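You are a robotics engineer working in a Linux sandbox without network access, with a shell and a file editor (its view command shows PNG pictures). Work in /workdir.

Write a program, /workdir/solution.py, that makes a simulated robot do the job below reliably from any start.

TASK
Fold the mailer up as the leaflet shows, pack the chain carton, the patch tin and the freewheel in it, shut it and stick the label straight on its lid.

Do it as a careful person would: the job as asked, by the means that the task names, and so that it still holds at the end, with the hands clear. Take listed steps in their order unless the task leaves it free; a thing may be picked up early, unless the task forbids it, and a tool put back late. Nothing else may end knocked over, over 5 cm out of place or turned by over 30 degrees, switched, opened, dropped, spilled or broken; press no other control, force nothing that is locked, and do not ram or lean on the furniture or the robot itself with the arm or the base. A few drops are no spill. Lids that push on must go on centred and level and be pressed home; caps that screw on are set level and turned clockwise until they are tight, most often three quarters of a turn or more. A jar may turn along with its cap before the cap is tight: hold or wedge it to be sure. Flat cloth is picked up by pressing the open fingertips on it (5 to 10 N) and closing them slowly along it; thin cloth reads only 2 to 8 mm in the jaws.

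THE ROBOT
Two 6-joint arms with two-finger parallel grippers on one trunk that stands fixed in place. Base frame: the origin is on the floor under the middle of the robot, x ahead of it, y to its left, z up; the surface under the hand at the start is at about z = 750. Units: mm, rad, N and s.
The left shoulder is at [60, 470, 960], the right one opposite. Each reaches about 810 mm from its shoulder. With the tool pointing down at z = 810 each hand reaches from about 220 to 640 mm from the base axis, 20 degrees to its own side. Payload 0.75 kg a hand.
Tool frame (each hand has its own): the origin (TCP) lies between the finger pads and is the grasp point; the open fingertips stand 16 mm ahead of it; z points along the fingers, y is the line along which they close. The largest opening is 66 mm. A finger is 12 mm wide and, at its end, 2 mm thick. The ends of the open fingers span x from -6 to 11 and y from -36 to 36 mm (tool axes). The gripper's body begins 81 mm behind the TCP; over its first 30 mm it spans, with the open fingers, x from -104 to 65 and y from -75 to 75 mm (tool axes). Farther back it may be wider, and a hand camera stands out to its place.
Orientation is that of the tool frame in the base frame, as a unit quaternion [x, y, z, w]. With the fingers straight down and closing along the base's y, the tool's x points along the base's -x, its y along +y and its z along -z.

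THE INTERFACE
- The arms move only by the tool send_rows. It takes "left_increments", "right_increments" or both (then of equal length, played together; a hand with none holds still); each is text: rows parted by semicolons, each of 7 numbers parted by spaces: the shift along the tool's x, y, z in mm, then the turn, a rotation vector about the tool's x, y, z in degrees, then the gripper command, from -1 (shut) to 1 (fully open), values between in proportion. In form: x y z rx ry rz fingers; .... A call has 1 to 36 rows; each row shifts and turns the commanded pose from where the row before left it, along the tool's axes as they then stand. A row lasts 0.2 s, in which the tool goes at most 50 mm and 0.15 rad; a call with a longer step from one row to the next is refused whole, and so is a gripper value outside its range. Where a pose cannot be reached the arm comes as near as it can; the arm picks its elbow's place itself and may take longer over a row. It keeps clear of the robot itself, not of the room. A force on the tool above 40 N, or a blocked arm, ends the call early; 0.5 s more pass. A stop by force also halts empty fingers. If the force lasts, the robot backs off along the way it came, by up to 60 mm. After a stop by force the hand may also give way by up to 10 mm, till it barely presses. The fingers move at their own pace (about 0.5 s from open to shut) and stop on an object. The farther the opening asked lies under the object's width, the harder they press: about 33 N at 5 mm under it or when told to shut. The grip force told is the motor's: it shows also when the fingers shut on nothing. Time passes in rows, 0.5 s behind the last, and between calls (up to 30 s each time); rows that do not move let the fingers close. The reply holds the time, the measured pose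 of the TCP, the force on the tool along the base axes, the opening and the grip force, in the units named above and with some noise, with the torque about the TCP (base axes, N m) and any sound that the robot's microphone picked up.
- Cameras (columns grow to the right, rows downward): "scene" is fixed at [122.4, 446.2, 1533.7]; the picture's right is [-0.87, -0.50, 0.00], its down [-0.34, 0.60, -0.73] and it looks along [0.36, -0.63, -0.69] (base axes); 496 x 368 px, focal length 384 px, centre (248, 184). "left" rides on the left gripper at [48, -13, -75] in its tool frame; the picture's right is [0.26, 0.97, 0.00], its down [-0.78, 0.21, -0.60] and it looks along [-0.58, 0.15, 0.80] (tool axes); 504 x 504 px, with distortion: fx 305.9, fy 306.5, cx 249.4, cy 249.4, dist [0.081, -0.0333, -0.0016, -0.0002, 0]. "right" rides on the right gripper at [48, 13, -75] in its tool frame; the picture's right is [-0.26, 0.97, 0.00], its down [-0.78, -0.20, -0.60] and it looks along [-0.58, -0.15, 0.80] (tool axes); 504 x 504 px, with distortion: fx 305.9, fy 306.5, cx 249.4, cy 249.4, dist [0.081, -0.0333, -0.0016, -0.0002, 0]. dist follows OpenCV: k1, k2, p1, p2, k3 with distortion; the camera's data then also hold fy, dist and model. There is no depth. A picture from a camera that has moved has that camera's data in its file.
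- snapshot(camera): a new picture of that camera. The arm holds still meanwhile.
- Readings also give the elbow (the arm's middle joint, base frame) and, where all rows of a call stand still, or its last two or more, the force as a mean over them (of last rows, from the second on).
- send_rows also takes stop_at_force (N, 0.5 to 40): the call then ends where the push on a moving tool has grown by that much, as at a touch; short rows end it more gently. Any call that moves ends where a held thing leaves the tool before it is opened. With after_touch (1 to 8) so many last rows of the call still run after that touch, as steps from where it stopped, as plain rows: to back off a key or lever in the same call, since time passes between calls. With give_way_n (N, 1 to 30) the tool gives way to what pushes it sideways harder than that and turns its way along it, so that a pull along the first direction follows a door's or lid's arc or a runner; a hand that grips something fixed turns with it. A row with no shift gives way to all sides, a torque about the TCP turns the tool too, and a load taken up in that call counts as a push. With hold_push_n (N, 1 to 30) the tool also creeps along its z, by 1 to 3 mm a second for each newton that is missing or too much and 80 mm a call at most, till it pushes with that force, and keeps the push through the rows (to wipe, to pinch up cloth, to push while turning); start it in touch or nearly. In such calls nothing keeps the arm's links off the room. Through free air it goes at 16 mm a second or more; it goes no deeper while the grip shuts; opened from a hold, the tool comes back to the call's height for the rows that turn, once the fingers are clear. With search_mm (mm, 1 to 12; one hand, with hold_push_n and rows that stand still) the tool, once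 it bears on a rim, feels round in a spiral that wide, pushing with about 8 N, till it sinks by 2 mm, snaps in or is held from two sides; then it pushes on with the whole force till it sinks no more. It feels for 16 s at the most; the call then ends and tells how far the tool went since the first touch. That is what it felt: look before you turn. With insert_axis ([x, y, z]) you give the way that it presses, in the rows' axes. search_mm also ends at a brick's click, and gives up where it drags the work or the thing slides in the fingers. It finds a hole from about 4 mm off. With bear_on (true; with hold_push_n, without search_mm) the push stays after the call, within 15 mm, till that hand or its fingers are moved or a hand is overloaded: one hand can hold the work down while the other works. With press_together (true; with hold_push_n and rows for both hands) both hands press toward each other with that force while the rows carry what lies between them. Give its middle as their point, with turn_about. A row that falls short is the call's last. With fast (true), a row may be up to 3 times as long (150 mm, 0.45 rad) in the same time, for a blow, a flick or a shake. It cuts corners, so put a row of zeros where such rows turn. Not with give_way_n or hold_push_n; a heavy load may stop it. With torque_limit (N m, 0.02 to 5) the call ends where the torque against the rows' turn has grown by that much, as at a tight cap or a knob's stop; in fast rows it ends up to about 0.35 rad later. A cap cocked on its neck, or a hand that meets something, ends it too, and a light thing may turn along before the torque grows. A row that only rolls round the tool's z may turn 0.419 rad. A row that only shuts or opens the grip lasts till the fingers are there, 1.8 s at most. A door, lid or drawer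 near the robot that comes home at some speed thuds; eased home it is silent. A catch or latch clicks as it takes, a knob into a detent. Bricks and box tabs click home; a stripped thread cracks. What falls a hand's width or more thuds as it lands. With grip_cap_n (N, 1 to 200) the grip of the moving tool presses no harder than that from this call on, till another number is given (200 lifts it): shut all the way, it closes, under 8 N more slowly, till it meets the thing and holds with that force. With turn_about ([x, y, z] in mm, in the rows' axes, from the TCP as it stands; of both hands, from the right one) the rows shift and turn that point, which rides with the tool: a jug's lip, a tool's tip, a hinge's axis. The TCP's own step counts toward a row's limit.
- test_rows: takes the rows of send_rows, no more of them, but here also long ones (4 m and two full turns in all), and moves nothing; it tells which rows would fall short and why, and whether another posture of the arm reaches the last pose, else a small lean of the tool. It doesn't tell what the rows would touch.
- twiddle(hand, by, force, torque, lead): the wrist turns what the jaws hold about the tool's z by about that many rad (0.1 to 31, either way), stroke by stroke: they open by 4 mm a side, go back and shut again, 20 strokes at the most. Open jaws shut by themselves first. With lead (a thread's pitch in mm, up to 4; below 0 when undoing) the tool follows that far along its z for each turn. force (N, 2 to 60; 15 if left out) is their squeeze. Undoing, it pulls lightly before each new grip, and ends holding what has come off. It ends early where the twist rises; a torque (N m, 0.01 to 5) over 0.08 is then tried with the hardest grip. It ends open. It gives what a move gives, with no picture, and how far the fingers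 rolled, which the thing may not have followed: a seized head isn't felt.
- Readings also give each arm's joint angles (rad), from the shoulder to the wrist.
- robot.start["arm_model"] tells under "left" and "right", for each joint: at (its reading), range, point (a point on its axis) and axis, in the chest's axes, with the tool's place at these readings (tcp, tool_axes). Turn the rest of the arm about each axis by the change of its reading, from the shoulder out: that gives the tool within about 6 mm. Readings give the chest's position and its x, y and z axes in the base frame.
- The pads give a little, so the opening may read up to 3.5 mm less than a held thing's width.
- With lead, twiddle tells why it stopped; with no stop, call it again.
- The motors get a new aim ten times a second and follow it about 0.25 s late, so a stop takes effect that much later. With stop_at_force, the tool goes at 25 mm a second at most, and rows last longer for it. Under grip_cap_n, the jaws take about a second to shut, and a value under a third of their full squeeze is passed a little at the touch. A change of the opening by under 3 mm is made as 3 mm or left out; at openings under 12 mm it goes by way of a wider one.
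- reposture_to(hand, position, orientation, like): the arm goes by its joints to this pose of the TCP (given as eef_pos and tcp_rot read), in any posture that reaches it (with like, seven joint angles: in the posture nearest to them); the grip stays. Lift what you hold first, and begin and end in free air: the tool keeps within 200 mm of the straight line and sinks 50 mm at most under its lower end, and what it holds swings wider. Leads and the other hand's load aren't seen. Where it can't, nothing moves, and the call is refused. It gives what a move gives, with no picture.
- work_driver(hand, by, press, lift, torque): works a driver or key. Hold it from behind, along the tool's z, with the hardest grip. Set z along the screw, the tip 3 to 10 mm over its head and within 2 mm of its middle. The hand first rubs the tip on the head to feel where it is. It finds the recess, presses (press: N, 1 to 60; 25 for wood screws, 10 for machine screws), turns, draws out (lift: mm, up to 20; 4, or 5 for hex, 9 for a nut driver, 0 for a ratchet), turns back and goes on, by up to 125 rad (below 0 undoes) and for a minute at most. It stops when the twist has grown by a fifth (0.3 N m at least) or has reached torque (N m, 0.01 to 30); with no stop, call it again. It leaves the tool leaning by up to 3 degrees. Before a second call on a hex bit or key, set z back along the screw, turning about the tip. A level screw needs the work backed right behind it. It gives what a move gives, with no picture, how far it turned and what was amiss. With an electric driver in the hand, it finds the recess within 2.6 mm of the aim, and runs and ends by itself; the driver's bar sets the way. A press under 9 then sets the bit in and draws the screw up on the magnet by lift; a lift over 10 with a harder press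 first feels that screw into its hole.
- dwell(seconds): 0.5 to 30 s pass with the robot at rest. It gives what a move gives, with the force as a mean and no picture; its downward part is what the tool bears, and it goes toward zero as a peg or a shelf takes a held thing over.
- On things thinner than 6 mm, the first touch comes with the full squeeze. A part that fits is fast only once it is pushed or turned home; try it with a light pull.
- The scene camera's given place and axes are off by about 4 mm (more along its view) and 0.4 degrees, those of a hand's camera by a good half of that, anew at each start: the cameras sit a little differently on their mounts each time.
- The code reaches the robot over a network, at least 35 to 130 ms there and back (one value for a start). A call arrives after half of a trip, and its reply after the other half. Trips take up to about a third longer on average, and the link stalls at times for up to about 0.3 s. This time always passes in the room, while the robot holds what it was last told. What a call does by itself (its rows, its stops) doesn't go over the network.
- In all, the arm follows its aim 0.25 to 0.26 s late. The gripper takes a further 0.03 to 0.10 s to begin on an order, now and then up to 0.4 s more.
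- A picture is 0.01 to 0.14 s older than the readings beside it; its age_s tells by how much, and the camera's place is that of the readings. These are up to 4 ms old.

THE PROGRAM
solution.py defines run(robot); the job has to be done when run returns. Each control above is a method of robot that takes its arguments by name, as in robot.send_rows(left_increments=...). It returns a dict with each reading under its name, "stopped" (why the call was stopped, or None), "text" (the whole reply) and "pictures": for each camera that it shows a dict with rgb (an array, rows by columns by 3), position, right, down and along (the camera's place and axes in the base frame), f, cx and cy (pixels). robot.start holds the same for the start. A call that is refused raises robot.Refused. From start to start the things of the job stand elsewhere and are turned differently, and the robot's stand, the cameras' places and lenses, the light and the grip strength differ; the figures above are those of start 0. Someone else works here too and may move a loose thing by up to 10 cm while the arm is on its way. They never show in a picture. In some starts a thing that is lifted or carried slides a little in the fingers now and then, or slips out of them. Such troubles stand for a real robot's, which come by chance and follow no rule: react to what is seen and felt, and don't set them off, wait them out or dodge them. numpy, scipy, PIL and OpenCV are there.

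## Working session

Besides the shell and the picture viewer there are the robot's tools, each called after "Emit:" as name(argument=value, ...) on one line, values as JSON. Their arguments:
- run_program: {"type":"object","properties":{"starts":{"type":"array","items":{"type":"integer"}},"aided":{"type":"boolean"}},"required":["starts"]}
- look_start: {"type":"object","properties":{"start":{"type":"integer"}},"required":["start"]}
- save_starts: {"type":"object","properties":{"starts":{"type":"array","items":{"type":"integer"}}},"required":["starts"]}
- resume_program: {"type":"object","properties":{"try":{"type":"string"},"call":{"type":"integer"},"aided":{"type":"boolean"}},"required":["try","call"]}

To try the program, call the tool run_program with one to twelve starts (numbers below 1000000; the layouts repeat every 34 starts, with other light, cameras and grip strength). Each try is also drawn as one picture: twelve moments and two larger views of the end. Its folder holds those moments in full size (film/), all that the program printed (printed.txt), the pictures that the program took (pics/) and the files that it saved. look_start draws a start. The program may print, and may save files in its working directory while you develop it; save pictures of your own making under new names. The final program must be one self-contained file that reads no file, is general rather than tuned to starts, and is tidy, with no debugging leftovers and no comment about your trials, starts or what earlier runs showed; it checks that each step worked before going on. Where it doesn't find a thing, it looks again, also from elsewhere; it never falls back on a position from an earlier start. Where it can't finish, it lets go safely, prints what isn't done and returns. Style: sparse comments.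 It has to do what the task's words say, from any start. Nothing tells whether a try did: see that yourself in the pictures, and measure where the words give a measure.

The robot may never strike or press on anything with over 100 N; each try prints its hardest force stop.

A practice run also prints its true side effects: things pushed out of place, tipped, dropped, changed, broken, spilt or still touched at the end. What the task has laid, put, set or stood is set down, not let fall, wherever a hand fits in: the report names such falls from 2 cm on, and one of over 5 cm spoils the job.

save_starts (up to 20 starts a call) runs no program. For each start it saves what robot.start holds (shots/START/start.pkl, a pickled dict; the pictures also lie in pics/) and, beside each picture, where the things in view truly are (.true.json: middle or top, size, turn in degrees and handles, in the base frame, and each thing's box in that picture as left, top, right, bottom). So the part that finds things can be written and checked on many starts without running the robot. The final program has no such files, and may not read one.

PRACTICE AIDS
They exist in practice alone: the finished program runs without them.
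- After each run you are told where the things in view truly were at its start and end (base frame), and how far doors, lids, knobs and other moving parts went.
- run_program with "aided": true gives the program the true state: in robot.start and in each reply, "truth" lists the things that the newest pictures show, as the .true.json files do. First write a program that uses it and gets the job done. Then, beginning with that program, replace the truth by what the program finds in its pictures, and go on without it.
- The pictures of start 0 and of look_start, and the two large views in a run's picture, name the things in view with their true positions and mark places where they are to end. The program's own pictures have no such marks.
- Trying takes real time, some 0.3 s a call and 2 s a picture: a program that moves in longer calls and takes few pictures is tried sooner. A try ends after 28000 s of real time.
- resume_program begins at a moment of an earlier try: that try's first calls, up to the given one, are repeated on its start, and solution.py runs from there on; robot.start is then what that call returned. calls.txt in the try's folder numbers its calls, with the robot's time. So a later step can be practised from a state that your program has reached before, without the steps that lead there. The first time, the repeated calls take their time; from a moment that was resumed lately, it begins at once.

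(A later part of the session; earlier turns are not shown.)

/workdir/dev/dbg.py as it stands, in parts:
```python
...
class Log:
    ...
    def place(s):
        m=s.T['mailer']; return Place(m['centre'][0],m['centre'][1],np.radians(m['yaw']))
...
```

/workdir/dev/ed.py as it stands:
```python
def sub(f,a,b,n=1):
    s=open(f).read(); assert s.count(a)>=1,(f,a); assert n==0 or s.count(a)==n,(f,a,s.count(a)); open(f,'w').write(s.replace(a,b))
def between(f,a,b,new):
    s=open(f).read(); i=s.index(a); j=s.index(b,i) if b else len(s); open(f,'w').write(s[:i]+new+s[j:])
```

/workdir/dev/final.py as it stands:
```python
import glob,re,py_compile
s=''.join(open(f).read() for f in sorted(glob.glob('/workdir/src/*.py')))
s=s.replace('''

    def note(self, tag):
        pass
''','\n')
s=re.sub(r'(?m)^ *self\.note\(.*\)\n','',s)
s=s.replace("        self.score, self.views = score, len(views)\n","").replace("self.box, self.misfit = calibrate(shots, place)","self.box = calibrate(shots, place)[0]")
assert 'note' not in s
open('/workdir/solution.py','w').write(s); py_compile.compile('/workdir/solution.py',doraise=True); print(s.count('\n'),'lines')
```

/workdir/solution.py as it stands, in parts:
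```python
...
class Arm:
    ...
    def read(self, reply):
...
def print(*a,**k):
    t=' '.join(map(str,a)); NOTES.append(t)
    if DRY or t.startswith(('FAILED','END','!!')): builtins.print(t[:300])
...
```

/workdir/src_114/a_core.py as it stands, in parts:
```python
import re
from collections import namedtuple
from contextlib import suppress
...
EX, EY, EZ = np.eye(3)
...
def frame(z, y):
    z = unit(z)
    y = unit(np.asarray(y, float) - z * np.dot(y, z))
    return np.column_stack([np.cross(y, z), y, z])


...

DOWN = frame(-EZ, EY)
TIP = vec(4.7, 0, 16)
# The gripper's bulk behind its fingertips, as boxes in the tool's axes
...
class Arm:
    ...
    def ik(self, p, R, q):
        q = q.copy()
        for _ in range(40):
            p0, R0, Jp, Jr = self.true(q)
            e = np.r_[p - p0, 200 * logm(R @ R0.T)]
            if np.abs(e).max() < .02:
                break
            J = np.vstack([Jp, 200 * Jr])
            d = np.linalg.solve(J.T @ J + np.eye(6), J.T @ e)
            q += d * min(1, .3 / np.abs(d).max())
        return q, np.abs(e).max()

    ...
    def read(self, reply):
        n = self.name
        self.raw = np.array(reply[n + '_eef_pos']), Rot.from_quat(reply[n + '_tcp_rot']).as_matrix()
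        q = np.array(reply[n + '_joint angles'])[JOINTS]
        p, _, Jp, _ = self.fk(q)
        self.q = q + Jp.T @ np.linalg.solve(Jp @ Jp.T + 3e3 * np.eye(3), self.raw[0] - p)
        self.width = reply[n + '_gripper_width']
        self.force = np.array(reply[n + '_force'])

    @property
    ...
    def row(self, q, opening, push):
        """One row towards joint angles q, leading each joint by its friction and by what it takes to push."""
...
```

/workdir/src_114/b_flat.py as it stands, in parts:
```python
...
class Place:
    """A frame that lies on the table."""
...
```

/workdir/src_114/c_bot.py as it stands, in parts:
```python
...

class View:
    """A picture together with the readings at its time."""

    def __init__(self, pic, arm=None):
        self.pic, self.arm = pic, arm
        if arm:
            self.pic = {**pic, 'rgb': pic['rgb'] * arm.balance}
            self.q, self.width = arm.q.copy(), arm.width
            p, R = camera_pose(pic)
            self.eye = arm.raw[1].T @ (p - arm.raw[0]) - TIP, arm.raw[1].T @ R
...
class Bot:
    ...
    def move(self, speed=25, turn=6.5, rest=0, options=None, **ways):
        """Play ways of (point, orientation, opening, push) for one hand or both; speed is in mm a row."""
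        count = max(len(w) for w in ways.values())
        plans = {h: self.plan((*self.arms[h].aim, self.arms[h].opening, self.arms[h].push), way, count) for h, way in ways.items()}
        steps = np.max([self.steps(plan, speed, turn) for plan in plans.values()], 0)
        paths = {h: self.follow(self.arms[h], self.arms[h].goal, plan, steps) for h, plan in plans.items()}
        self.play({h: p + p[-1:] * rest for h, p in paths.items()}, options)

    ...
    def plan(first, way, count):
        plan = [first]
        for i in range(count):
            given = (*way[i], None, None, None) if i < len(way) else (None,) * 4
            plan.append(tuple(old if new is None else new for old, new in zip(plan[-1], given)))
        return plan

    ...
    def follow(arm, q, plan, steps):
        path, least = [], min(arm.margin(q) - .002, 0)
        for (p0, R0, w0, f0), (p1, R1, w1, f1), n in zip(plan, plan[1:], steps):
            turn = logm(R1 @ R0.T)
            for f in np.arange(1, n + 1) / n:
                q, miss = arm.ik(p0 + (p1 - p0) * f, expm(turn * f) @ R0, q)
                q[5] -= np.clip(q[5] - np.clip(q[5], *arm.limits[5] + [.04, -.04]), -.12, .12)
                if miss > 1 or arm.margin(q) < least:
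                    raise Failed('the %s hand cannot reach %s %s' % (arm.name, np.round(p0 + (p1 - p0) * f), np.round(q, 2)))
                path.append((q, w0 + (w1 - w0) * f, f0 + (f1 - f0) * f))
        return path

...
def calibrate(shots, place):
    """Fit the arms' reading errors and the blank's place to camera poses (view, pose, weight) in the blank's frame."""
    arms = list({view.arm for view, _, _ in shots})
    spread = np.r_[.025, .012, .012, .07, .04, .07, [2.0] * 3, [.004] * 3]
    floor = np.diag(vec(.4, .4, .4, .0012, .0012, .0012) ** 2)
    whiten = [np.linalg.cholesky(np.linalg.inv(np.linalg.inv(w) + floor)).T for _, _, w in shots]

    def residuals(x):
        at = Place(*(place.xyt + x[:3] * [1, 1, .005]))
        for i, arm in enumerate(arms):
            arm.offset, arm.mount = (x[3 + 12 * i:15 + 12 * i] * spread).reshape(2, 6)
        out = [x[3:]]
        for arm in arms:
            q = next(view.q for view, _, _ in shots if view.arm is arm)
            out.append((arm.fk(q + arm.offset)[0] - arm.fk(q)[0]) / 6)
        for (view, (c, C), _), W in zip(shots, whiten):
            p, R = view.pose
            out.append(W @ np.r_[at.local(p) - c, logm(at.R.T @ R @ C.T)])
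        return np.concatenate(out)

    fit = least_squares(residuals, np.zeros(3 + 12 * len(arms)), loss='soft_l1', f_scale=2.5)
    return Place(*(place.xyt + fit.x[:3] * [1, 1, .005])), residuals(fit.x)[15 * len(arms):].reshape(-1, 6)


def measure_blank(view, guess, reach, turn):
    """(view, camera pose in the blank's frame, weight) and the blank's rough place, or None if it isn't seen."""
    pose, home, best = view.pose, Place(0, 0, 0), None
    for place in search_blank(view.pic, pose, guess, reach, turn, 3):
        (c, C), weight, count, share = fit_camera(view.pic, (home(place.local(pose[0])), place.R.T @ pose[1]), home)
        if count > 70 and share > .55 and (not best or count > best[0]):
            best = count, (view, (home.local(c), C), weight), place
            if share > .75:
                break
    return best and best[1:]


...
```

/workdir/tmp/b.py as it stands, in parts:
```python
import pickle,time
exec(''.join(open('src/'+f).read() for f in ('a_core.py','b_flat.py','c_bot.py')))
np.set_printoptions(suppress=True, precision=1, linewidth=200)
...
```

```bash
cd /workdir && cat src/i_label.py src/j_job.py dev/dbg.py
```

```text
FEEDER, LID = 75, 63.5
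HAND_CORNERS = np.array([c for box in (*BULK, ((-35, -40, -310), (30, 40, -215))) for c in product(*np.transpose(box))])
LABEL_VIEWS = (.22, -.39, 2.1, -.27, .7, 2.87), (.79, -.07, 1.43, .26, 1.9, 1.43)
# A pinch on the label's free end: the fingertips' place on the label, and the fingers' angle to its length
Pinch = namedtuple('Pinch', 'along across slant', defaults=(-33, 0, 0))


def label_goal(box):
    return Place(*box((20, 1, 0))[:2], box.xyt[2] + np.pi / 2)


def label_grip(place, pinch, pitch, x, z):
    return place((pinch.along + x, pinch.across, z)), place.R @ rot(EY, pitch) @ rot(EZ, pinch.slant) @ frame(EX, EZ)


def peeling(place, pinch, pitch):
    way = [label_grip(place, pinch, pitch, x, FEEDER + z) for x, z in ((0, 2), (4, 21), (18, 45), (30, 85))]
    return [(way[0][0] - 40 * way[0][1][:, 2], way[0][1])] + way


def showing(goal, pinch, pitch):
    return [label_grip(goal, pinch, pitch, 0, z) for z in (150, 165)]


def laying(goal, pinch, pitch):
    """The label's far end touches first, and the hand comes down round it. The last two poses draw the fingers out."""
    r = 42.5 - pinch.along
    way = [(r - (r - slack) * cosd(a), (r - slack) * sind(a)) for a, slack in ((pitch + 5, 0), (30, 1), (18, 2), (4, 1))]
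    return [label_grip(goal, pinch, pitch, x, LID + z) for x, z in [(0, 86.5), *way, (-21, 6), (-24, 36)]]


class Labeller(Packer):
    def __init__(self, robot):
        super().__init__(robot)
        self.wall = self.label_home = self.label_pinch = self.label_way = None
        self.label_laid = False

    def find_label(self):
        """The label's place on the feeder; its x axis points away from the free end."""
        views, found = [], []
        for q in LABEL_VIEWS:
            self.swing(right=[q])
            views.append(self.look('right'))
            found.append(find_pattern(views[-1], 'label', FEEDER, Place(450, -470, 0), 240))
            score, place = max(found, key=lambda f: f[0])
            if score > 1.6:
                break
        if score < 1.2:
            raise Failed('the label is not to be seen')
        self.label_home, self.wall = place, table_end(views[:1], np.arange(220, 600, 3), np.arange(-380, -820, -3))
        return place

    def awkwardness(self, way):
        """How badly a way suits the right arm: its wrist should be neither straight nor upside down, and off the wall."""
        room = min((p + HAND_CORNERS @ R.T)[:, 1].min() for p, R in way) - self.wall
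        if min(room, *(gap(p, R, TRUNK_EDGE) for p, R in way)) < 10:
            return np.inf
        arm = self.arms['right']
        q = [arm.posture(*way[0])]
        for pose in way[1:] if q[0] is not None else ():
            x, miss = arm.ik(*pose, q[-1])
            q += [x] * bool(miss < 1 and arm.margin(x) > 0)
        if len(q) < len(way):
            return np.inf
        q = np.array(q)
        strain = np.r_[.45 - q[:, 4].min(), 4 * (q[:, 1].max() - 1.08), np.abs(q[:, [3, 5]]).max(0) - (2.3, 2.8), np.ptp(q, axis=0).max() - .8]
        return 100 * np.maximum(strain, 0).sum() + 2 * max(30 - room, 0)

    def best_pitch(self, way, place, pinch, liked=35):
        return min((self.awkwardness(way(place, pinch, pitch)) + abs(pitch - liked), pitch) for pitch in range(25, 62, 3))

    def best_pinch(self, place, box):
        """How awkward the best pinch is for bringing the label from its place to the box; that pinch and the pitch to peel at."""
        options = []
        for pinch in (Pinch(slant=a) for a in range(-50, 51, 10)):
            cost, pitch = self.best_pitch(peeling, place, pinch)
            if cost < np.inf:
                cost += sum(min(self.best_pitch(laying, label_goal(box), Pinch(slant=pinch.slant + error))[0], 300) for error in (-5, 5))
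            options.append((cost + abs(pinch.slant - 10) / 3, pinch, pitch))
        self.note('grip %s' % (min(options),))
        return min(options)

    def label_spot(self):
        spots = {turn: Place(386, -24, np.radians(turn - 90)) for turn in (0, 8, 16)}
        return spots[min(spots, key=lambda turn: self.best_pinch(self.label_home, spots[turn])[0] + turn)]

    def peel_label(self):
        self.stand_by(1, height=190)
        place = self.find_label()
        cost, pinch, pitch = self.best_pinch(place, self.box)
        if cost == np.inf:
            raise Failed('the label is out of reach')
        way = peeling(place, pinch, pitch)
        self.reach(1, (*way[0], 30), 160)
        score, seen = find_pattern(self.look('right'), 'label', FEEDER, place, 24)
        self.note('close %.2f %s' % (score, (seen.xyt - place.xyt) * [1, 1, 57.3]))
        if score < .8 or np.linalg.norm(seen.origin - place.origin) > 7:
            raise Failed('the label is no longer where it was')
        self.do(1, way[1:2], 8, rest=1)
        self.do(1, [(None, None, 0)], rest=4)
        self.note('pinch')
        self.label_pinch, self.label_way = pinch, way
        self.do(1, way[2:], 5, rest=1)

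    def return_label(self):
        self.reach(1, (*self.label_way[-1], 0), 160)
        self.do(1, self.label_way[-2:0:-1] + [(None, None, 14), (None,), (None,), self.label_way[0]], 5)
        self.label_pinch = None

    def held_label(self):
        """Show the label to the other hand's camera, to see how it really lies in the fingers."""
        goal, pinch = label_goal(self.box), self.label_pinch
        self.reach(1, (*showing(goal, pinch, self.best_pitch(showing, goal, pinch, 30)[1])[0], 0), 160)
        tip, R = self.arms['right'].pose
        for along in (vec(-.15, -.45, -.88), vec(-.3, -.6, -.74)):
            self.reach(-1, (*self.aim_camera('left', tip + goal.R @ vec(30, 0, -20), goal.R @ along, 200, goal.R @ EY), 66), 200)
            view, found = self.look('left'), []
            for sag in range(-4, 17, 2):
                axes = R @ (rot(EY, -sag) @ rot(EZ, pinch.slant) @ frame(EX, EZ)).T
                found.append(find_in_plane(view, 'label', (tip - axes @ vec(pinch.along, pinch.across, 0), axes), 24))
            score, (origin, axes) = max(found, key=lambda f: f[0])
            self.note('held %.2f %s' % (score, np.argmax([f[0] for f in found])))
            if score > .9:
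                return Pinch(*((tip - origin) @ axes)[:2], np.degrees(np.arcsin(R[:, 2] @ axes[:, 1])))
        self.label_pinch = None
        raise Failed('the label is not in the fingers')

    def lay_label(self, pinch):
        goal = label_goal(self.box)
        way = laying(goal, pinch, self.best_pitch(laying, goal, pinch)[1])
        self.reach(1, (*way[0], 0), 140)
        self.go(15, right=[(way[1][0] + 10 * EZ,)])
        self.do(1, way[1:3], 3)
        self.label_pinch, self.label_laid = None, True
        self.do(1, way[3:5], 3, rest=1)
        self.note('laid')
        self.reach(-1, (self.at(1, 20, 22, 80), self.tool(-1, 40, 12, 94), 0), 120)
        self.do(-1, [(self.at(1, 20, 22, LID),), (None, None, None, -9 * EZ)], 8, rest=1)
        self.do(1, [(None, None, 12), (None,), (None,), way[5], (None,), (None,), way[6]], 4)
        self.note('out')
        self.do(-1, [(None, None, None, 0 * EZ), (self.at(1, 20, 22, 76),)], 10)
        self.stand_by(1)

    def press_label(self):
        self.reach(-1, (self.at(1, -2, 36, LID + 12), self.tool(-1, 40, 12, 94), 0), LID + 12 if self.arms['left'].opening == 0 else 120)
        way = []
        for u, v in grid((-2, 20, 42), (36, 12, -12, -36)).reshape(-1, 2):
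            over = self.at(1, u, v, LID + 10),
            way += [over, (self.at(1, u, v, LID),), (None, None, None, -6 * EZ), (None,), (None, None, None, 0 * EZ), over]
        self.do(-1, way, 8)

    def stick_label(self):
        if not self.label_laid:
            if not self.label_pinch:
                self.peel_label()
                self.sense(-1)
            self.lay_label(self.held_label())
        self.press_label()
        self.sense(1, -1)

    def inspect_label(self):
        goal = label_goal(self.box)
        for h, q in product(HANDS, (STAND_BY, SECOND_VIEW)):
            self.swing(**{h: [q]})
            score, seen = find_pattern(self.look(h), 'label', LID, goal, 45)
            turn = (np.degrees(seen.xyt[2] - goal.xyt[2]) + 45) % 90 - 45
            self.note('label %.2f %s %.1f' % (score, seen.origin - goal.origin, turn))
            if score > .85:
                if abs(turn) > 6:
                    raise Failed('the label is askew')
                return
        raise Failed('the label is not on the lid')


class Job(Labeller):
    def __init__(self, robot):
        super().__init__(robot)
        self.spot, self.ready = None, False

    def gauge(self, views, guess, reach, turn):
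        """Measure the flat blank from several postures, and with it how the arms' readings are off."""
        shots, place = [], None
        for h, postures in views.items():
            for q in postures:
                self.swing(**{h: [q]})
                found = measure_blank(self.look(h), *((place, 75, 14) if place else (guess, reach, turn)))
                if found:
                    shots.append(found[0])
                    place = place or found[1]
            self.swing(**{h: [PARK]})
        if min(sum(view.arm is arm for view, _, _ in shots) for arm in self.arms.values()) < 2:
            raise Failed('the flat mailer is not to be seen')
        self.box, self.misfit = calibrate(shots, place)
        for arm in self.arms.values():
            arm.settle()

    def find_blank(self, guess):
        for q in FIRST_VIEWS['right'][1::-1] + FIRST_VIEWS['right'][2:]:
            self.swing(right=[q])
            found = measure_blank(self.look('right'), guess, 120, 30)
            if found:
                self.box = locate(found[0])
                return
        raise Failed('the flat mailer is not to be seen')

    def slide_blank(self, spot):
        """Slide the flat blank to a spot with a fingertip of each hand."""
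        left = min(vec((-120, 85, 4), (-190, 0, 4), (-120, -85, 4)),
                   key=lambda p: self.from_shoulder(-1, self.box(p)) + 3 * max(290 - self.box(p)[0], 0) - p[1] / 2)
        miss = spot.xyt - self.box.xyt
        miss[:2] += 4 * unit(miss[:2])
        places = [Place(*(self.box.xyt + miss * f)) for f in np.linspace(0, 1, 6)]
        ways = {HAND[s]: [(at(p), self.leaning(s, at(p))) for at in places] for s, p in ((-1, left), (1, (115, 85, 4)))}
        self.hop(110, **{h: (way[0][0] + 20 * EZ, way[0][1], 0) for h, way in ways.items()})
        self.move(10, **{h: [way[0], (None, None, None, -7 * EZ)] for h, way in ways.items()})
        self.move(10, 3, 1, **{h: way[1:] for h, way in ways.items()})
        self.go(25, **{h: [(None, None, None, 0 * EZ), (way[-1][0] + 60 * EZ,), (way[-1][0] + 90 * EZ, None, 66)] for h, way in ways.items()})

    def lay_out(self):
        """Clear the table and draw the flat blank to the spot that both hands reach."""
        self.swing(left=[PARK], right=[PARK])
        if not self.box:
            self.gauge(dict(reversed(FIRST_VIEWS.items())), Place(340, -150, -np.pi / 2), 160, 50)
        else:
            self.find_blank(self.box)
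        feeder = self.find_label().flat(grid(np.linspace(-30, 100, 8), (-60, 60)).reshape(-1, 2))
        self.swing(right=[PARK])
        views = self.survey()
        back, self.left_edge = room_behind(views, self.items.values()), table_end(views, np.arange(280, 600, 3), np.arange(200, 440, 3))
        x = min(back - 298, 348)
        y = (feeder[:, 1] + np.interp(feeder[:, 0] - x, (25, 90, 130), (335, 275, 200))).max()
        self.spot = Place(x, np.clip(y, -25, 10), -np.pi / 2)
        self.note('room %d %d %d spot %s' % (back, self.left_edge, self.wall, self.spot.origin))
        for attempt in range(6):
            self.clear_table(self.spot)
            self.swing(left=[PARK], right=[PARK])
            miss = self.spot.xyt - self.box.xyt
            if -5 < miss[0] < 6 and abs(miss[1]) < 9 and abs(miss[2]) < np.radians(2.5):
                return self.gauge({h: CLOSE_VIEWS + (STAND_BY,) for h in HANDS}, self.box, 60, 12)
            self.slide_blank(self.spot)
            self.swing(left=[PARK], right=[PARK])
            self.find_blank(self.spot)
            self.note('drawn')
        raise Failed('the flat mailer does not slide into place')

    def grasp_mailer(self):
        """Get a hold to slide the mailer by, as suits its state. Gives the hands that hold, and their way to let go."""
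        if self.folds['lid'] > 72:
            for s in (-1, 1):
                self.hold(s, 70, -5, (35, 5, -118), LID + 2, 8)
        elif self.rolled[-1] and self.folds['lid'] > 12:
            self.hop(120, **{h: (self.at(s, 150, 6, 40), self.tool(s, 45, 6, 90), 50) for h, s in SIDE.items()})
            self.move(8, rest=1, **{h: [(self.at(s, 96, 0, 40),), (None, None, None, self.towards(s, -7, 0, 0))] for h, s in SIDE.items()})
            return {h: self.spot.R @ vec(20 * s, 0, 0) for h, s in SIDE.items()}
        elif self.rolled[1]:
            self.hold_side(1, push=0)
            return {'right': 0 * EZ}
        else:
            for s in (-1, 1):
                self.hold(s, *(45, 4, (15, -15, 177)) if self.folds[HAND[s] + ' outer'] > 10 else (125, 0, (25, 0, -80)), push=8)
        return dict.fromkeys(HANDS, 12 * EZ)

    def centre(self):
        """Slide the mailer back to its spot if it has wandered."""
        for attempt in range(3):
            miss, leeway = self.box.xyt - self.spot.xyt, .6 if self.folds['lid'] > 72 else 1
            near = max(-10, 322 - self.spot.xyt[0]) < miss[0] < 13 and abs(miss[1]) < 20 * leeway and abs(miss[2]) < np.radians(6) * leeway
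            if near or self.label_pinch or self.label_laid:
                return
            self.back_off()
            releases, places = self.grasp_mailer(), course(self.box, self.spot)[1:]
            grips = {h: self.arms[h].aim for h in releases}
            self.move(10, 3, 1, **{h: [(at(self.box.local(p)), at.R @ self.box.R.T @ R) for at in places] for h, (p, R) in grips.items()})
            self.move(10, **{h: [(None, None, None, 0 * EZ), (self.arms[h].aim[0] + away,)] for h, away in releases.items()})
            self.box = self.spot
            self.back_off()
            self.sense(1, -1)
            self.note('centred')

    def back_off(self):
        """Let go and draw the hands back along their fingers, the one that holds the mailer down last."""
        self.put_back()
        for h in sorted(HANDS, key=lambda h: h not in self.busy):
            arm, springy = self.arms[h], self.squeezed[SIDE[h]] and not self.rolled[SIDE[h]]
            arm.opening = 0 if h == 'right' and self.label_pinch else 66 if springy else min(arm.width + 18, 66)
            step = -15 if arm.pose[0][2] < TABLE + 230 else 0
            rows = '; '.join('0 0 %d 0 0 0 %.3f' % (z, arm.opening / 33 - 1) for z in [0] * 3 + [step] * (4 + springy) + [0])
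            for attempt in range(3):
                self.update(self.robot.send_rows(**{h + '_increments': rows}, grip_cap_n=200))
                if not self.reply['stopped']:
                    break
            arm.settle()
        self.stand_by(*[-1] if self.label_pinch else [1, -1])

    def work(self, step, *args, loose=(), tries=4):
        """Do a step. After a mishap let go, look at what has become of things, and go on from there."""
        for attempt in range(tries):
            try:
                if attempt:
                    self.back_off()
                    self.look_again(loose, attempt)
                if self.ready:
                    self.centre()
                return step(*args)
            except Failed as trouble:
                self.note('!! %s %s: %s' % (step.__name__, args, trouble))
                if attempt == tries - 1:
                    raise

    def look_again(self, loose, attempt):
        self.items = {}
        if self.ready:
            tipped = [{'base': -a, 'back': a, 'lid': 0, 'flap': 0} for a in range(12, 57, 11) if self.folds['back'] and not self.rolled[1]]
            self.sense(*[-1] if self.label_pinch else [1, -1], loose=loose, doubt=True, guesses=tipped)
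        if self.folds['base']:
            self.right_mailer(loose)
        elif self.rolled[-1] and self.folds['lid'] < -12 and len(self.packed) < len(ITEMS):
            self.look_inside()
        elif self.ready and not self.rolled[-1] and attempt > 1:
            self.clear_table(self.spot)

    def right_mailer(self, loose):
        """Let go with its back wall half bent, the mailer may tip onto its lid. Press it down by its flat side."""
        self.folds['base'] = 0
        self.reach(-1, (self.at(-1, 135, 12, 80), self.tool(-1, 25, 0, -80), 0), 150)
        self.do(-1, [(self.at(-1, 135, 12, 5),), (None, None, None, -8 * EZ)], 4)
        self.sense(1, loose=loose, doubt=True)

    def fold(self):
        self.work(self.lay_out, tries=6)
        self.ready = True
        for s in (1, -1):
            self.work(self.fold_back_ear, s, loose=[HAND[s] + ' back ear'])
        front = ['front', 'left front ear', 'right front ear']
        self.work(self.raise_front, loose=front)
        self.work(self.overfold_front, loose=front)
        for s in (-1, 1):
            self.work(self.fold_front_ear, s, loose=front)
        for s, roll in ((1, self.roll_right_side), (-1, self.roll_left_side)):
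            self.work(self.lift_side, s, loose=[HAND[s] + ' outer', HAND[s] + ' inner'])
            self.clicks = 0
            self.work(roll, loose=[HAND[s] + ' outer'] + ['back', 'left back ear'] * (s == 1))

    def fill(self):
        self.spot = Place(350, *self.spot.xyt[1:])
        self.work(self.bend_lid_back)
        self.items = {}
        for name in ITEMS:
            self.work(self.pack, name, tries=7)

    def close(self):
        self.work(self.shut, loose=['left wing', 'right wing'])

    def label(self):
        self.spot = self.label_spot()
        self.work(self.stick_label)
        self.inspect_label()

    def give_up(self):
        with suppress(Exception):
            if self.label_pinch:
                self.return_label()
        self.label_pinch = None
        with suppress(Exception):
            self.put_back()
        with suppress(Exception):
            self.back_off()


def run(robot):
    job = Job(robot)
    stages = {'folded': job.fold, 'packed': job.fill, 'shut': job.close, 'labelled': job.label}
    for name, stage in list(stages.items()):
        try:
            stage()
        except Exception as trouble:
            job.give_up()
            print('Stopped, as %s. Not done: the mailer is not %s.' % (trouble, ', not '.join(stages)))
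            return
        del stages[name]
    print('The mailer is folded, packed, shut and labelled.')


import pickle, base64, copy, re
CHECK=False
np.set_printoptions(suppress=True, precision=1, linewidth=220)
RESUME=None
import builtins
NOTES=[]
def print(*a,**k):
    t=' '.join(map(str,a)); NOTES.append(t)
    if DRY or t.startswith(('FAILED','END','!!')): builtins.print(t[:300])
DRY=False; QUIET=(); PEEK=()
def pk(v): return ('N',tuple(v)) if isinstance(v,Pinch) else ('P',v.xyt) if isinstance(v,Place) else {k:pk(x) for k,x in v.items()} if isinstance(v,dict) else v
def unpk(v): return Pinch(*v[1]) if isinstance(v,tuple) and len(v)==2 and isinstance(v[0],str) and v[0]=='N' else Place(*v[1]) if isinstance(v,tuple) and len(v)==2 and isinstance(v[0],str) and v[0]=='P' else {k:unpk(x) for k,x in v.items()} if isinstance(v,dict) else v
class Log:
    def __init__(s, robot):
        s.r=robot; s.start=robot.start; s.Refused=robot.Refused; s.T={}; s.n=0; s.states={}; s.b=None; s.V={}; s.log=[]
        if RESUME:
            s.n=RESUME['n']; s.start=RESUME['start']; s.T=RESUME['T']
            for p in s.start['pictures'].values(): p.setdefault('rgb',np.full((504,504,3),40,np.uint8))
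        s.see(robot.start); s.log.append((s.n,'start',{},robot.start))
    def see(s,r):
        for t in r.get('truth',[]): s.T[t['name']]=t
        s.fresh={t['name'] for t in r.get('truth',[])}
    def __getattr__(s, n):
        def f(**k):
            if n=='send_rows' and CHECK:
                t=s.r.test_rows(**{a:v for a,v in k.items() if a.endswith('increments')})['text']; s.n+=1
                if 'every row' not in t: print('!!',s.n+1,re.sub(r'(row \d+), [\d, ]*',r'\1.. ',t)[:170])
            r=getattr(s.r,n)(**k); s.n+=1; s.log.append((s.n,n,k,r if n=='snapshot' else {a:v for a,v in r.items() if a!='pictures'})); s.see(r); s.keep(); return r
        return f
    def keep(s):
        if s.b: s.states[s.n]=copy.deepcopy(dict(arms={h:vars(a) for h,a in s.b.arms.items()},V=s.V,T=s.T,mem={k:pk(v) for k,v in vars(s.b).items() if k not in ('robot','reply','arms')}))
    def save(s):
        st=dict(s.start); st['pictures']={c:{k:v for k,v in p.items() if k!='rgb'} for c,p in st['pictures'].items()}
        open('notes.txt','w').write('\n'.join(NOTES)+'\n')
        pickle.dump(s.log,open('log.pkl','wb')); pickle.dump((st,s.states),open('states.pkl','wb'))
    def place(s):
        m=s.T['mailer']; return Place(m['centre'][0],m['centre'][1],np.radians(m['yaw']))
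    def angles(s):
        ab=lambda n:''.join(w[0] for w in n.split()[1:]).upper()
        m=s.T['mailer']
        return '[%d %d %d y%d t%d] '%(*m['centre'],m['yaw'],m['tilt'])+' '.join('%s%d'%(ab(n),round(t['now'])) for n,t in sorted(s.T.items()) if 'now' in t and abs(t['now'])>1.5 and n in s.fresh)
def side(b,s='right'):
    T=b.robot.T; a=[T['mailer %s %s'%(s,x)]['now'] for x in ('outer wall','wall top','inner wall')]; c=np.cumsum(a)
    print('   tab u%.1f z%.1f'%(93.3+cosd(c)@[63,6.8,64.3],1.3+sind(c)@[63,6.8,64.3]))
def say(b,place,tag='',hands=HANDS):
    o='%d %s'%(b.robot.n,tag)
    for h in hands:
        a=b.arms[h]; o+=' %s %s e%s F%s w%.0f'%(h[0],place.local(a.pose[0]),(a.pose[0]-a.aim[0])@place.R,np.round(a.force@place.R).astype(int),a.width)
    print(o,b.robot.angles() if 'mailer' in b.robot.T else '',' '.join(l[:70] for l in b.reply['text'].split('\n') if not l.startswith(('left','right','chest','clock'))))
def guarded(f):
    def run(robot):
        raw=robot.start; robot=Log(robot); b=robot.b=Dev(robot)
        if RESUME:
            for h,a in b.arms.items(): vars(a).update({k:v for k,v in RESUME['arms'][h].items() if k!='eye'})
            robot.V=RESUME['V']; vars(b).update(unpk(RESUME.get('mem',{})))
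            if 'left_eef_pos' in raw: b.update(raw)
        try: f(b,robot,robot.V)
        except Failed as e:
            import traceback; print('FAILED',robot.n,e,[f.name for f in traceback.extract_tb(e.__traceback__)][2:5])
        finally: print('END',robot.n,b.reply['clock'],robot.angles() if 'mailer' in robot.T else ''); robot.save()
    return run
NAMES={n:('mailer '+{'front':'front wall','back':'back wall','lid':'lid','flap':'tuck flap'}.get(n,n.replace('outer','outer wall').replace('inner','inner wall').replace('top','wall top').replace('wing','lid wing'))) for n in PANELS if n!='base'}
AB={n:''.join(w[0] for w in n.split()).upper() if ' ' in n else {'front':'F','back':'B','lid':'LID','flap':'FLAP'}.get(n) for n in PANELS}
AB.update({h+' '+e+' ear':h[0].upper()+e[0].upper() for h in HANDS for e in ('front','back')})
class Dev(Job):
    last='left'
    def note(s,tag,hands=None):
        s.robot.keep()
        if tag.startswith('!!'): print('!!',s.robot.n,tag[3:230]); return
        if not DRY and (tag not in QUIET) and s.box:
            if tag in PEEK: s.look(s.last)
            say(s,s.box,tag,[h for h in HANDS if h==s.last] if hands is None else hands)
            if tag in ('squeezed','low','push') and 'mailer' in s.robot.T: side(s,s.last)
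    def do(s,side,*a,**k):
        s.last=HAND[side]; Folder.do(s,side,*a,**k)
    def roll_side(s,x):
        if DRY: s.folds.update({HAND[x]+' '+n:0 for n in ('outer','top','inner')})
        Job.roll_side(s,x)
        if DRY: s.clicks=2
    def gauge(s,*a):
        Job.gauge(s,*a)
        if 'mailer' in s.robot.T:
            s.robot.V['d']=s.box.xyt-s.robot.place().xyt; print('cal',s.robot.V['d']*[1,1,57.3],np.abs(s.misfit).max(1))
    def survey(s):
        v=Job.survey(s); print(s.robot.n,'survey',{n[:5]:(*p.xyt[:2].astype(int).tolist(),int(p.xyt[2]*57.3)) for n,p in s.items.items()}); return v
    def sense(s,*sides,**k):
        if DRY:
            s.stand_by(*sides,height=k.get('height',150)); s.swing(**{HAND[x]:[SECOND_VIEW,STAND_BY] for x in sides}); return []
        prior=s.box.xyt,dict(s.folds); s.score=0; s.views=0
        try: return Job.sense(s,*sides,**k)
        finally:
            s.robot.V.setdefault('senses',[]).append((s.robot.n,s.views,*prior))
            o=''
            if 'mailer' in s.robot.T:
                s.look('scene'); e=(s.box.xyt-here(s).xyt)*[1,1,57.3]
                o='err %s '%e+' '.join('%s%+d'%(AB[n],s.folds[n]-s.robot.T[t]['now']) for n,t in NAMES.items() if t in s.robot.fresh and abs(s.folds[n]-s.robot.T[t]['now'])>5)
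            s.note('== t%d v%d s%.2f %s |'%(s.reply['clock'],s.views,s.score,o),[])
def here(b):
    t=b.robot.place().xyt; return Place(*(t+b.robot.V.get('d',0)))
def item(b,n):
    t=b.robot.T[n]; return Place(*t['centre'][:2],np.radians(t['yaw']))
def inbox(b):
    for n in ITEMS:
        t=b.robot.T[n]; print('  ',n,b.box.local(vec(*t['centre'])),t['yaw']+90,t['tilt'],n in b.robot.fresh)
TRAY={'front':90,'back':90,**{h+' '+n:a for h in HANDS for n,a in (('outer',90),('top',86),('inner',94),('front ear',90),('back ear',90))}}
```

```bash
cd /workdir && cp -r src src_122 && cd src && awk 'length>120 {print FILENAME":"FNR":"length}' *.py | tr '\n' ' '; echo; cd .. && python dev/final.py && cat > dev/unused.py <<'E'
import ast,collections,re
src=open('/workdir/solution.py').read(); t=ast.parse(src)
words=collections.Counter(re.findall(r'[A-Za-z_]\w*',src))
for n in ast.walk(t):
    if isinstance(n,(ast.FunctionDef,ast.ClassDef)) and words[n.name]<2 and n.name!='run' and not n.name.startswith('__'): print('unused def',n.name)
    if isinstance(n,ast.FunctionDef):
        loads={x.id for x in ast.walk(n) if isinstance(x,ast.Name) and isinstance(x.ctx,ast.Load)}
        stores={x.id for x in ast.walk(n) if isinstance(x,ast.Name) and isinstance(x.ctx,ast.Store)}|{a.arg for a in n.args.args+n.args.kwonlyargs}
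        u=stores-loads-{'_','self'}
        if u: print(n.name,'unused',u)
loads={x.id for x in ast.walk(t) if isinstance(x,ast.Name) and isinstance(x.ctx,ast.Load)}
for n in t.body:
    if isinstance(n,(ast.Assign,ast.For)):
        for x in ast.walk(n):
            if isinstance(x,ast.Name) and isinstance(x.ctx,ast.Store) and x.id not in loads and x.id!='_': print('unused global',x.id)
    if isinstance(n,(ast.Import,ast.ImportFrom)):
        for a in n.names:
            if (a.asname or a.name) not in loads: print('unused import',a.name)
al={x.attr for x in ast.walk(t) if isinstance(x,ast.Attribute) and isinstance(x.ctx,ast.Load)}
for x in ast.walk(t):
    if isinstance(x,ast.Attribute) and isinstance(x.ctx,ast.Store) and x.attr not in al: print('unused attr',x.attr)
E
python dev/unused.py; cat dev/ed.py
```

```text
b_flat.py:6:121 b_flat.py:8:122 b_flat.py:10:121 c_bot.py:3:126 c_bot.py:76:131 c_bot.py:100:121 c_bot.py:145:123 c_bot.py:158:125 c_bot.py:170:125 d_box.py:10:126 d_box.py:13:121 d_box.py:21:123 d_box.py:68:126 e_eye.py:45:143 e_eye.py:46:139 e_eye.py:48:121 e_eye.py:127:135 e_eye.py:136:123 e_eye.py:151:126 e_eye.py:154:138 e_eye.py:164:125 e_eye.py:170:121 e_eye.py:181:135 f_fold.py:7:154 f_fold.py:8:151 f_fold.py:47:123 f_fold.py:60:132 f_fold.py:61:139 f_fold.py:99:132 f_fold.py:113:129 f_fold.py:126:136 f_fold.py:161:129 f_fold.py:165:123 f_fold.py:172:133 f_fold.py:190:144 f_fold.py:195:121 f_fold.py:205:146 f_fold.py:212:155 f_fold.py:221:122 f_fold.py:227:123 f_fold.py:266:132 f_fold.py:268:144 f_fold.py:280:132 f_fold.py:287:137 f_fold.py:311:140 f_fold.py:322:124 f_fold.py:324:153 f_fold.py:331:133 f_fold.py:340:122 f_fold.py:353:150 f_fold.py:374:126 f_fold.py:379:128 g_lid.py:10:122 g_lid.py:33:137 g_lid.py:89:129 g_lid.py:154:132 h_pack.py:29:134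 h_pack.py:46:140 h_pack.py:67:124 h_pack.py:76:128 h_pack.py:78:132 h_pack.py:114:133 h_pack.py:121:121 h_pack.py:123:129 h_pack.py:145:151 h_pack.py:175:121 h_pack.py:182:133 h_pack.py:198:124 h_pack.py:208:140 h_pack.py:225:121 h_pack.py:228:138 h_pack.py:260:153 i_label.py:30:121 i_label.py:56:122 i_label.py:68:143 i_label.py:72:122 i_label.py:75:130 i_label.py:80:137 i_label.py:118:129 i_label.py:147:137 i_label.py:151:123 j_job.py:45:142 j_job.py:57:136 j_job.py:81:139 j_job.py:88:129 j_job.py:95:139 j_job.py:101:138 j_job.py:102:125 j_job.py:115:125 j_job.py:141:139 
2043 lines
stand_up unused {'attempt'}
finish_curl unused {'attempt'}
lock_side unused {'attempt'}
clear_table unused {'attempt'}
lay_out unused {'attempt'}
centre unused {'attempt'}
back_off unused {'attempt'}
unused global DOWN
unused attr force
def sub(f,a,b,n=1):
    s=open(f).read(); assert s.count(a)>=1,(f,a); assert n==0 or s.count(a)==n,(f,a,s.count(a)); open(f,'w').write(s.replace(a,b))
def between(f,a,b,new):
    s=open(f).read(); i=s.index(a); j=s.index(b,i) if b else len(s); open(f,'w').write(s[:i]+new+s[j:])
```

```bash
cd /workdir/src && cat > ../tmp/tidy1.py <<'E'
exec(open('../dev/ed.py').read())
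import re,glob
sub('a_core.py',"import re\n",'''"""Folds a flat mailer, packs three things in it, shuts it and labels it. Units are mm, N and s."""
import re
''')
sub('a_core.py',"DOWN = frame(-EZ, EY)\n","")
sub('a_core.py',"        self.force = np.array(reply[n + '_force'])\n","")
sub('c_bot.py',"cannot reach %s %s' % (arm.name, np.round(p0 + (p1 - p0) * f), np.round(q, 2)))","cannot reach %s' % (arm.name, np.round(p0 + (p1 - p0) * f)))")
sub('c_bot.py','''    def residuals(x):
        at = Place(*(place.xyt + x[:3] * [1, 1, .005]))
        for i, arm in enumerate(arms):
            arm.offset, arm.mount = (x[3 + 12 * i:15 + 12 * i] * spread).reshape(2, 6)
        out = [x[3:]]
''','''    def adopt(x):
        for i, arm in enumerate(arms):
            arm.offset, arm.mount = (x[3 + 12 * i:15 + 12 * i] * spread).reshape(2, 6)
        return Place(*(place.xyt + x[:3] * [1, 1, .005]))

    def residuals(x):
        at, out = adopt(x), [x[3:]]
''')
between('c_bot.py',"    fit = least_squares(residuals, np.zeros(3 + 12","\n\ndef measure_blank","    return adopt(least_squares(residuals, np.zeros(3 + 12 * len(arms)), loss='soft_l1', f_scale=2.5).x)\n")
sub('j_job.py',"self.box, self.misfit = calibrate","self.box = calibrate")
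for f in sorted(glob.glob('*.py')):
    s=open(f).read()
    s=s.replace('(None, None, None, 0 * EZ)','EASE').replace('(None,) * 4','@@4').replace('(None,)','PAUSE')
    s=s.replace('(None, None, None, ','pushing(')
    s=re.sub(r'\(None, None, (?=[\w])','jaws(',s).replace('@@4','PAUSE')
    open(f,'w').write(s)
sub('c_bot.py',"given = (*way[i], None, None, None) if i < len(way) else PAUSE","given = (*(way[i] if i < len(way) else PAUSE), None, None, None)")
sub('c_bot.py','''class View:
''','''def jaws(opening, push=None):
    return None, None, opening, push


def pushing(force):
    return None, None, None, force


# A way is a list of steps (point, orientation, opening, push); what a step leaves out stays as it is.
PAUSE, EASE = (None,), pushing(0 * EZ)


class View:
''')
sub('c_bot.py',"Play ways of (point, orientation, opening, push) for one hand or both; speed is in mm a row.","Play ways for one hand or both; speed is in mm and turn in degrees a row.")
for f,n in (('f_fold.py',3),('h_pack.py',1)): sub(f,'for attempt in range(','for _ in range(',n)
sub('j_job.py','for attempt in range(6)','for _ in range(6)'); sub('j_job.py','for attempt in range(3)','for _ in range(3)',2)
E
python ../tmp/tidy1.py; grep -n "None, None" *.py | cut -c1-170; echo; awk 'length>120 {print FILENAME":"FNR":"$0}' *.py | wc -l; cat ../dev/dry.py | head -40
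```

```text
b_flat.py:94:        uv = (MARKS[:, None, None] + s[:, None, None] * MARK_NORMALS[:, None, None]
b_flat.py:95:              + np.linspace(-2.5, 2.5, 5)[:, None] * along[:, None, None])
c_bot.py:10:    return None, None, opening, push
c_bot.py:14:    return None, None, None, force
c_bot.py:151:            given = (*(way[i] if i < len(way) else PAUSE), None, None, None)
f_fold.py:349:                self.do(s, [(self.at(s, 88, -4, 18), None, None, -20 * EZ)], 2, rest=1)
g_lid.py:127:        self.do(-1, [(self.at(-1, u, 64, 47), None, None, self.towards(1, 0, -3, 0))], 5, rest=1)
g_lid.py:148:        self.do(-1, [(self.arms['left'].aim[0] + self.towards(-1, 24, 18, 13), None, None, 0 * EZ)], 12)
h_pack.py:36:        self.items, self.packed, self.botched, self.carried, self.left_edge = {}, [], [], None, None
h_pack.py:171:        self.do(-1, [(p + z * EZ, None, None, -3 * EZ)], 8, rest=1)

82
# kinematic dry run of solution.py: reach, slab, table and hand-hand clearance
import sys,io,contextlib,traceback
g={}; exec(open('/workdir/dev/geo.py').read(),g)
s={'__name__':'sol'}; exec(compile(open('/workdir/solution.py').read(),'/workdir/solution.py','exec'),s); np=s['np']
seen={}; RP=[]
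def play(self,paths,options=None):
    where=[f.lineno for f in traceback.extract_stack() if f.filename.endswith('solution.py') and f.name not in ('move','go','swing','hop','do','reach','sense','stand_by','check')][-1]
    stack=[f.name for f in traceback.extract_stack()]; where=(where,[f.lineno for f in traceback.extract_stack() if f.name=='run'][-1])
    for i in range(max(map(len,paths.values()))):
        for h,p in paths.items():
            a=self.arms[h]; q,a.opening,a.push=p[min(i,len(p)-1)]; a.goal=a.q=q.copy(); a.width=max(a.opening,2.6)
        o=g['clear'](getattr(self,'box',None) or g['Place'](2000,0,0),self.folds,**{h:(*a.pose,a.opening) for h,a in self.arms.items()})
        for k,d in o.items():
            if (k[1]=='table' or k[1] in g['PANELS']) and ((k[0][2]=='f' and (k[1]=='table' or 'reach' not in stack or k[0][0] not in [h[0] for h in paths] or i<9)) or d>(1 if k[0][2]=='f' else 6)): continue
            if ':' in k[1] and d>12: continue
            seen.setdefault(where,{})[k]=min(d,seen.get(where,{}).get(k,99))
        RP.append((where,*self.arms['right'].pose,self.arms['right'].opening))
    return None
s['Bot'].play=play; s['DRY']=s['Place'](float(sys.argv[2]),float(sys.argv[3]),np.radians(float(sys.argv[4]) if len(sys.argv)>4 else -90)) if len(sys.argv)>3 else True; s['Log'].save=lambda self:None
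S=g['start'](int(sys.argv[1]) if len(sys.argv)>1 else 19)
import json,glob
for f in glob.glob('/workdir/shots/%d/pics/*scene.true.json'%(int(sys.argv[1]) if len(sys.argv)>1 else 19)):
    t=json.load(open(f)); TR=t if isinstance(t,list) else [v for v in t.values() if isinstance(v,list)][0]
if not s['RESUME']: S['truth']=TR
class Fake:
    start=dict(S); Refused=Exception
    def __getattr__(self,n): return lambda **k: dict(S)
if s['RESUME']: Fake.start={'pictures':{}}; s['RESUME']['start']['pictures']=S['pictures']
s['Bot'].update=lambda self,r:None
buf=io.StringIO()
try:
  with contextlib.redirect_stdout(buf): s['run'](Fake())
except Exception as e: print('EXC',repr(e),traceback.extract_tb(e.__traceback__)[-1][1:3])
for l in buf.getvalue().split('\n'):
    if 'FAILED' in l or 'DRY' in l: print(l)
L=open('/workdir/solution.py').read().split('\n')
done=set()
for w,o in seen.items():
  key=g['fmt'](dict(sorted(o.items(),key=lambda x:x[1])[:3]))
  if key not in done: done.add(key); print('DRY',L[w[1]-1].strip()[:44],'|',L[w[0]-1].strip()[:34],'->',g['fmt'](dict(sorted(o.items(),key=lambda x:x[1])[:3])))
```

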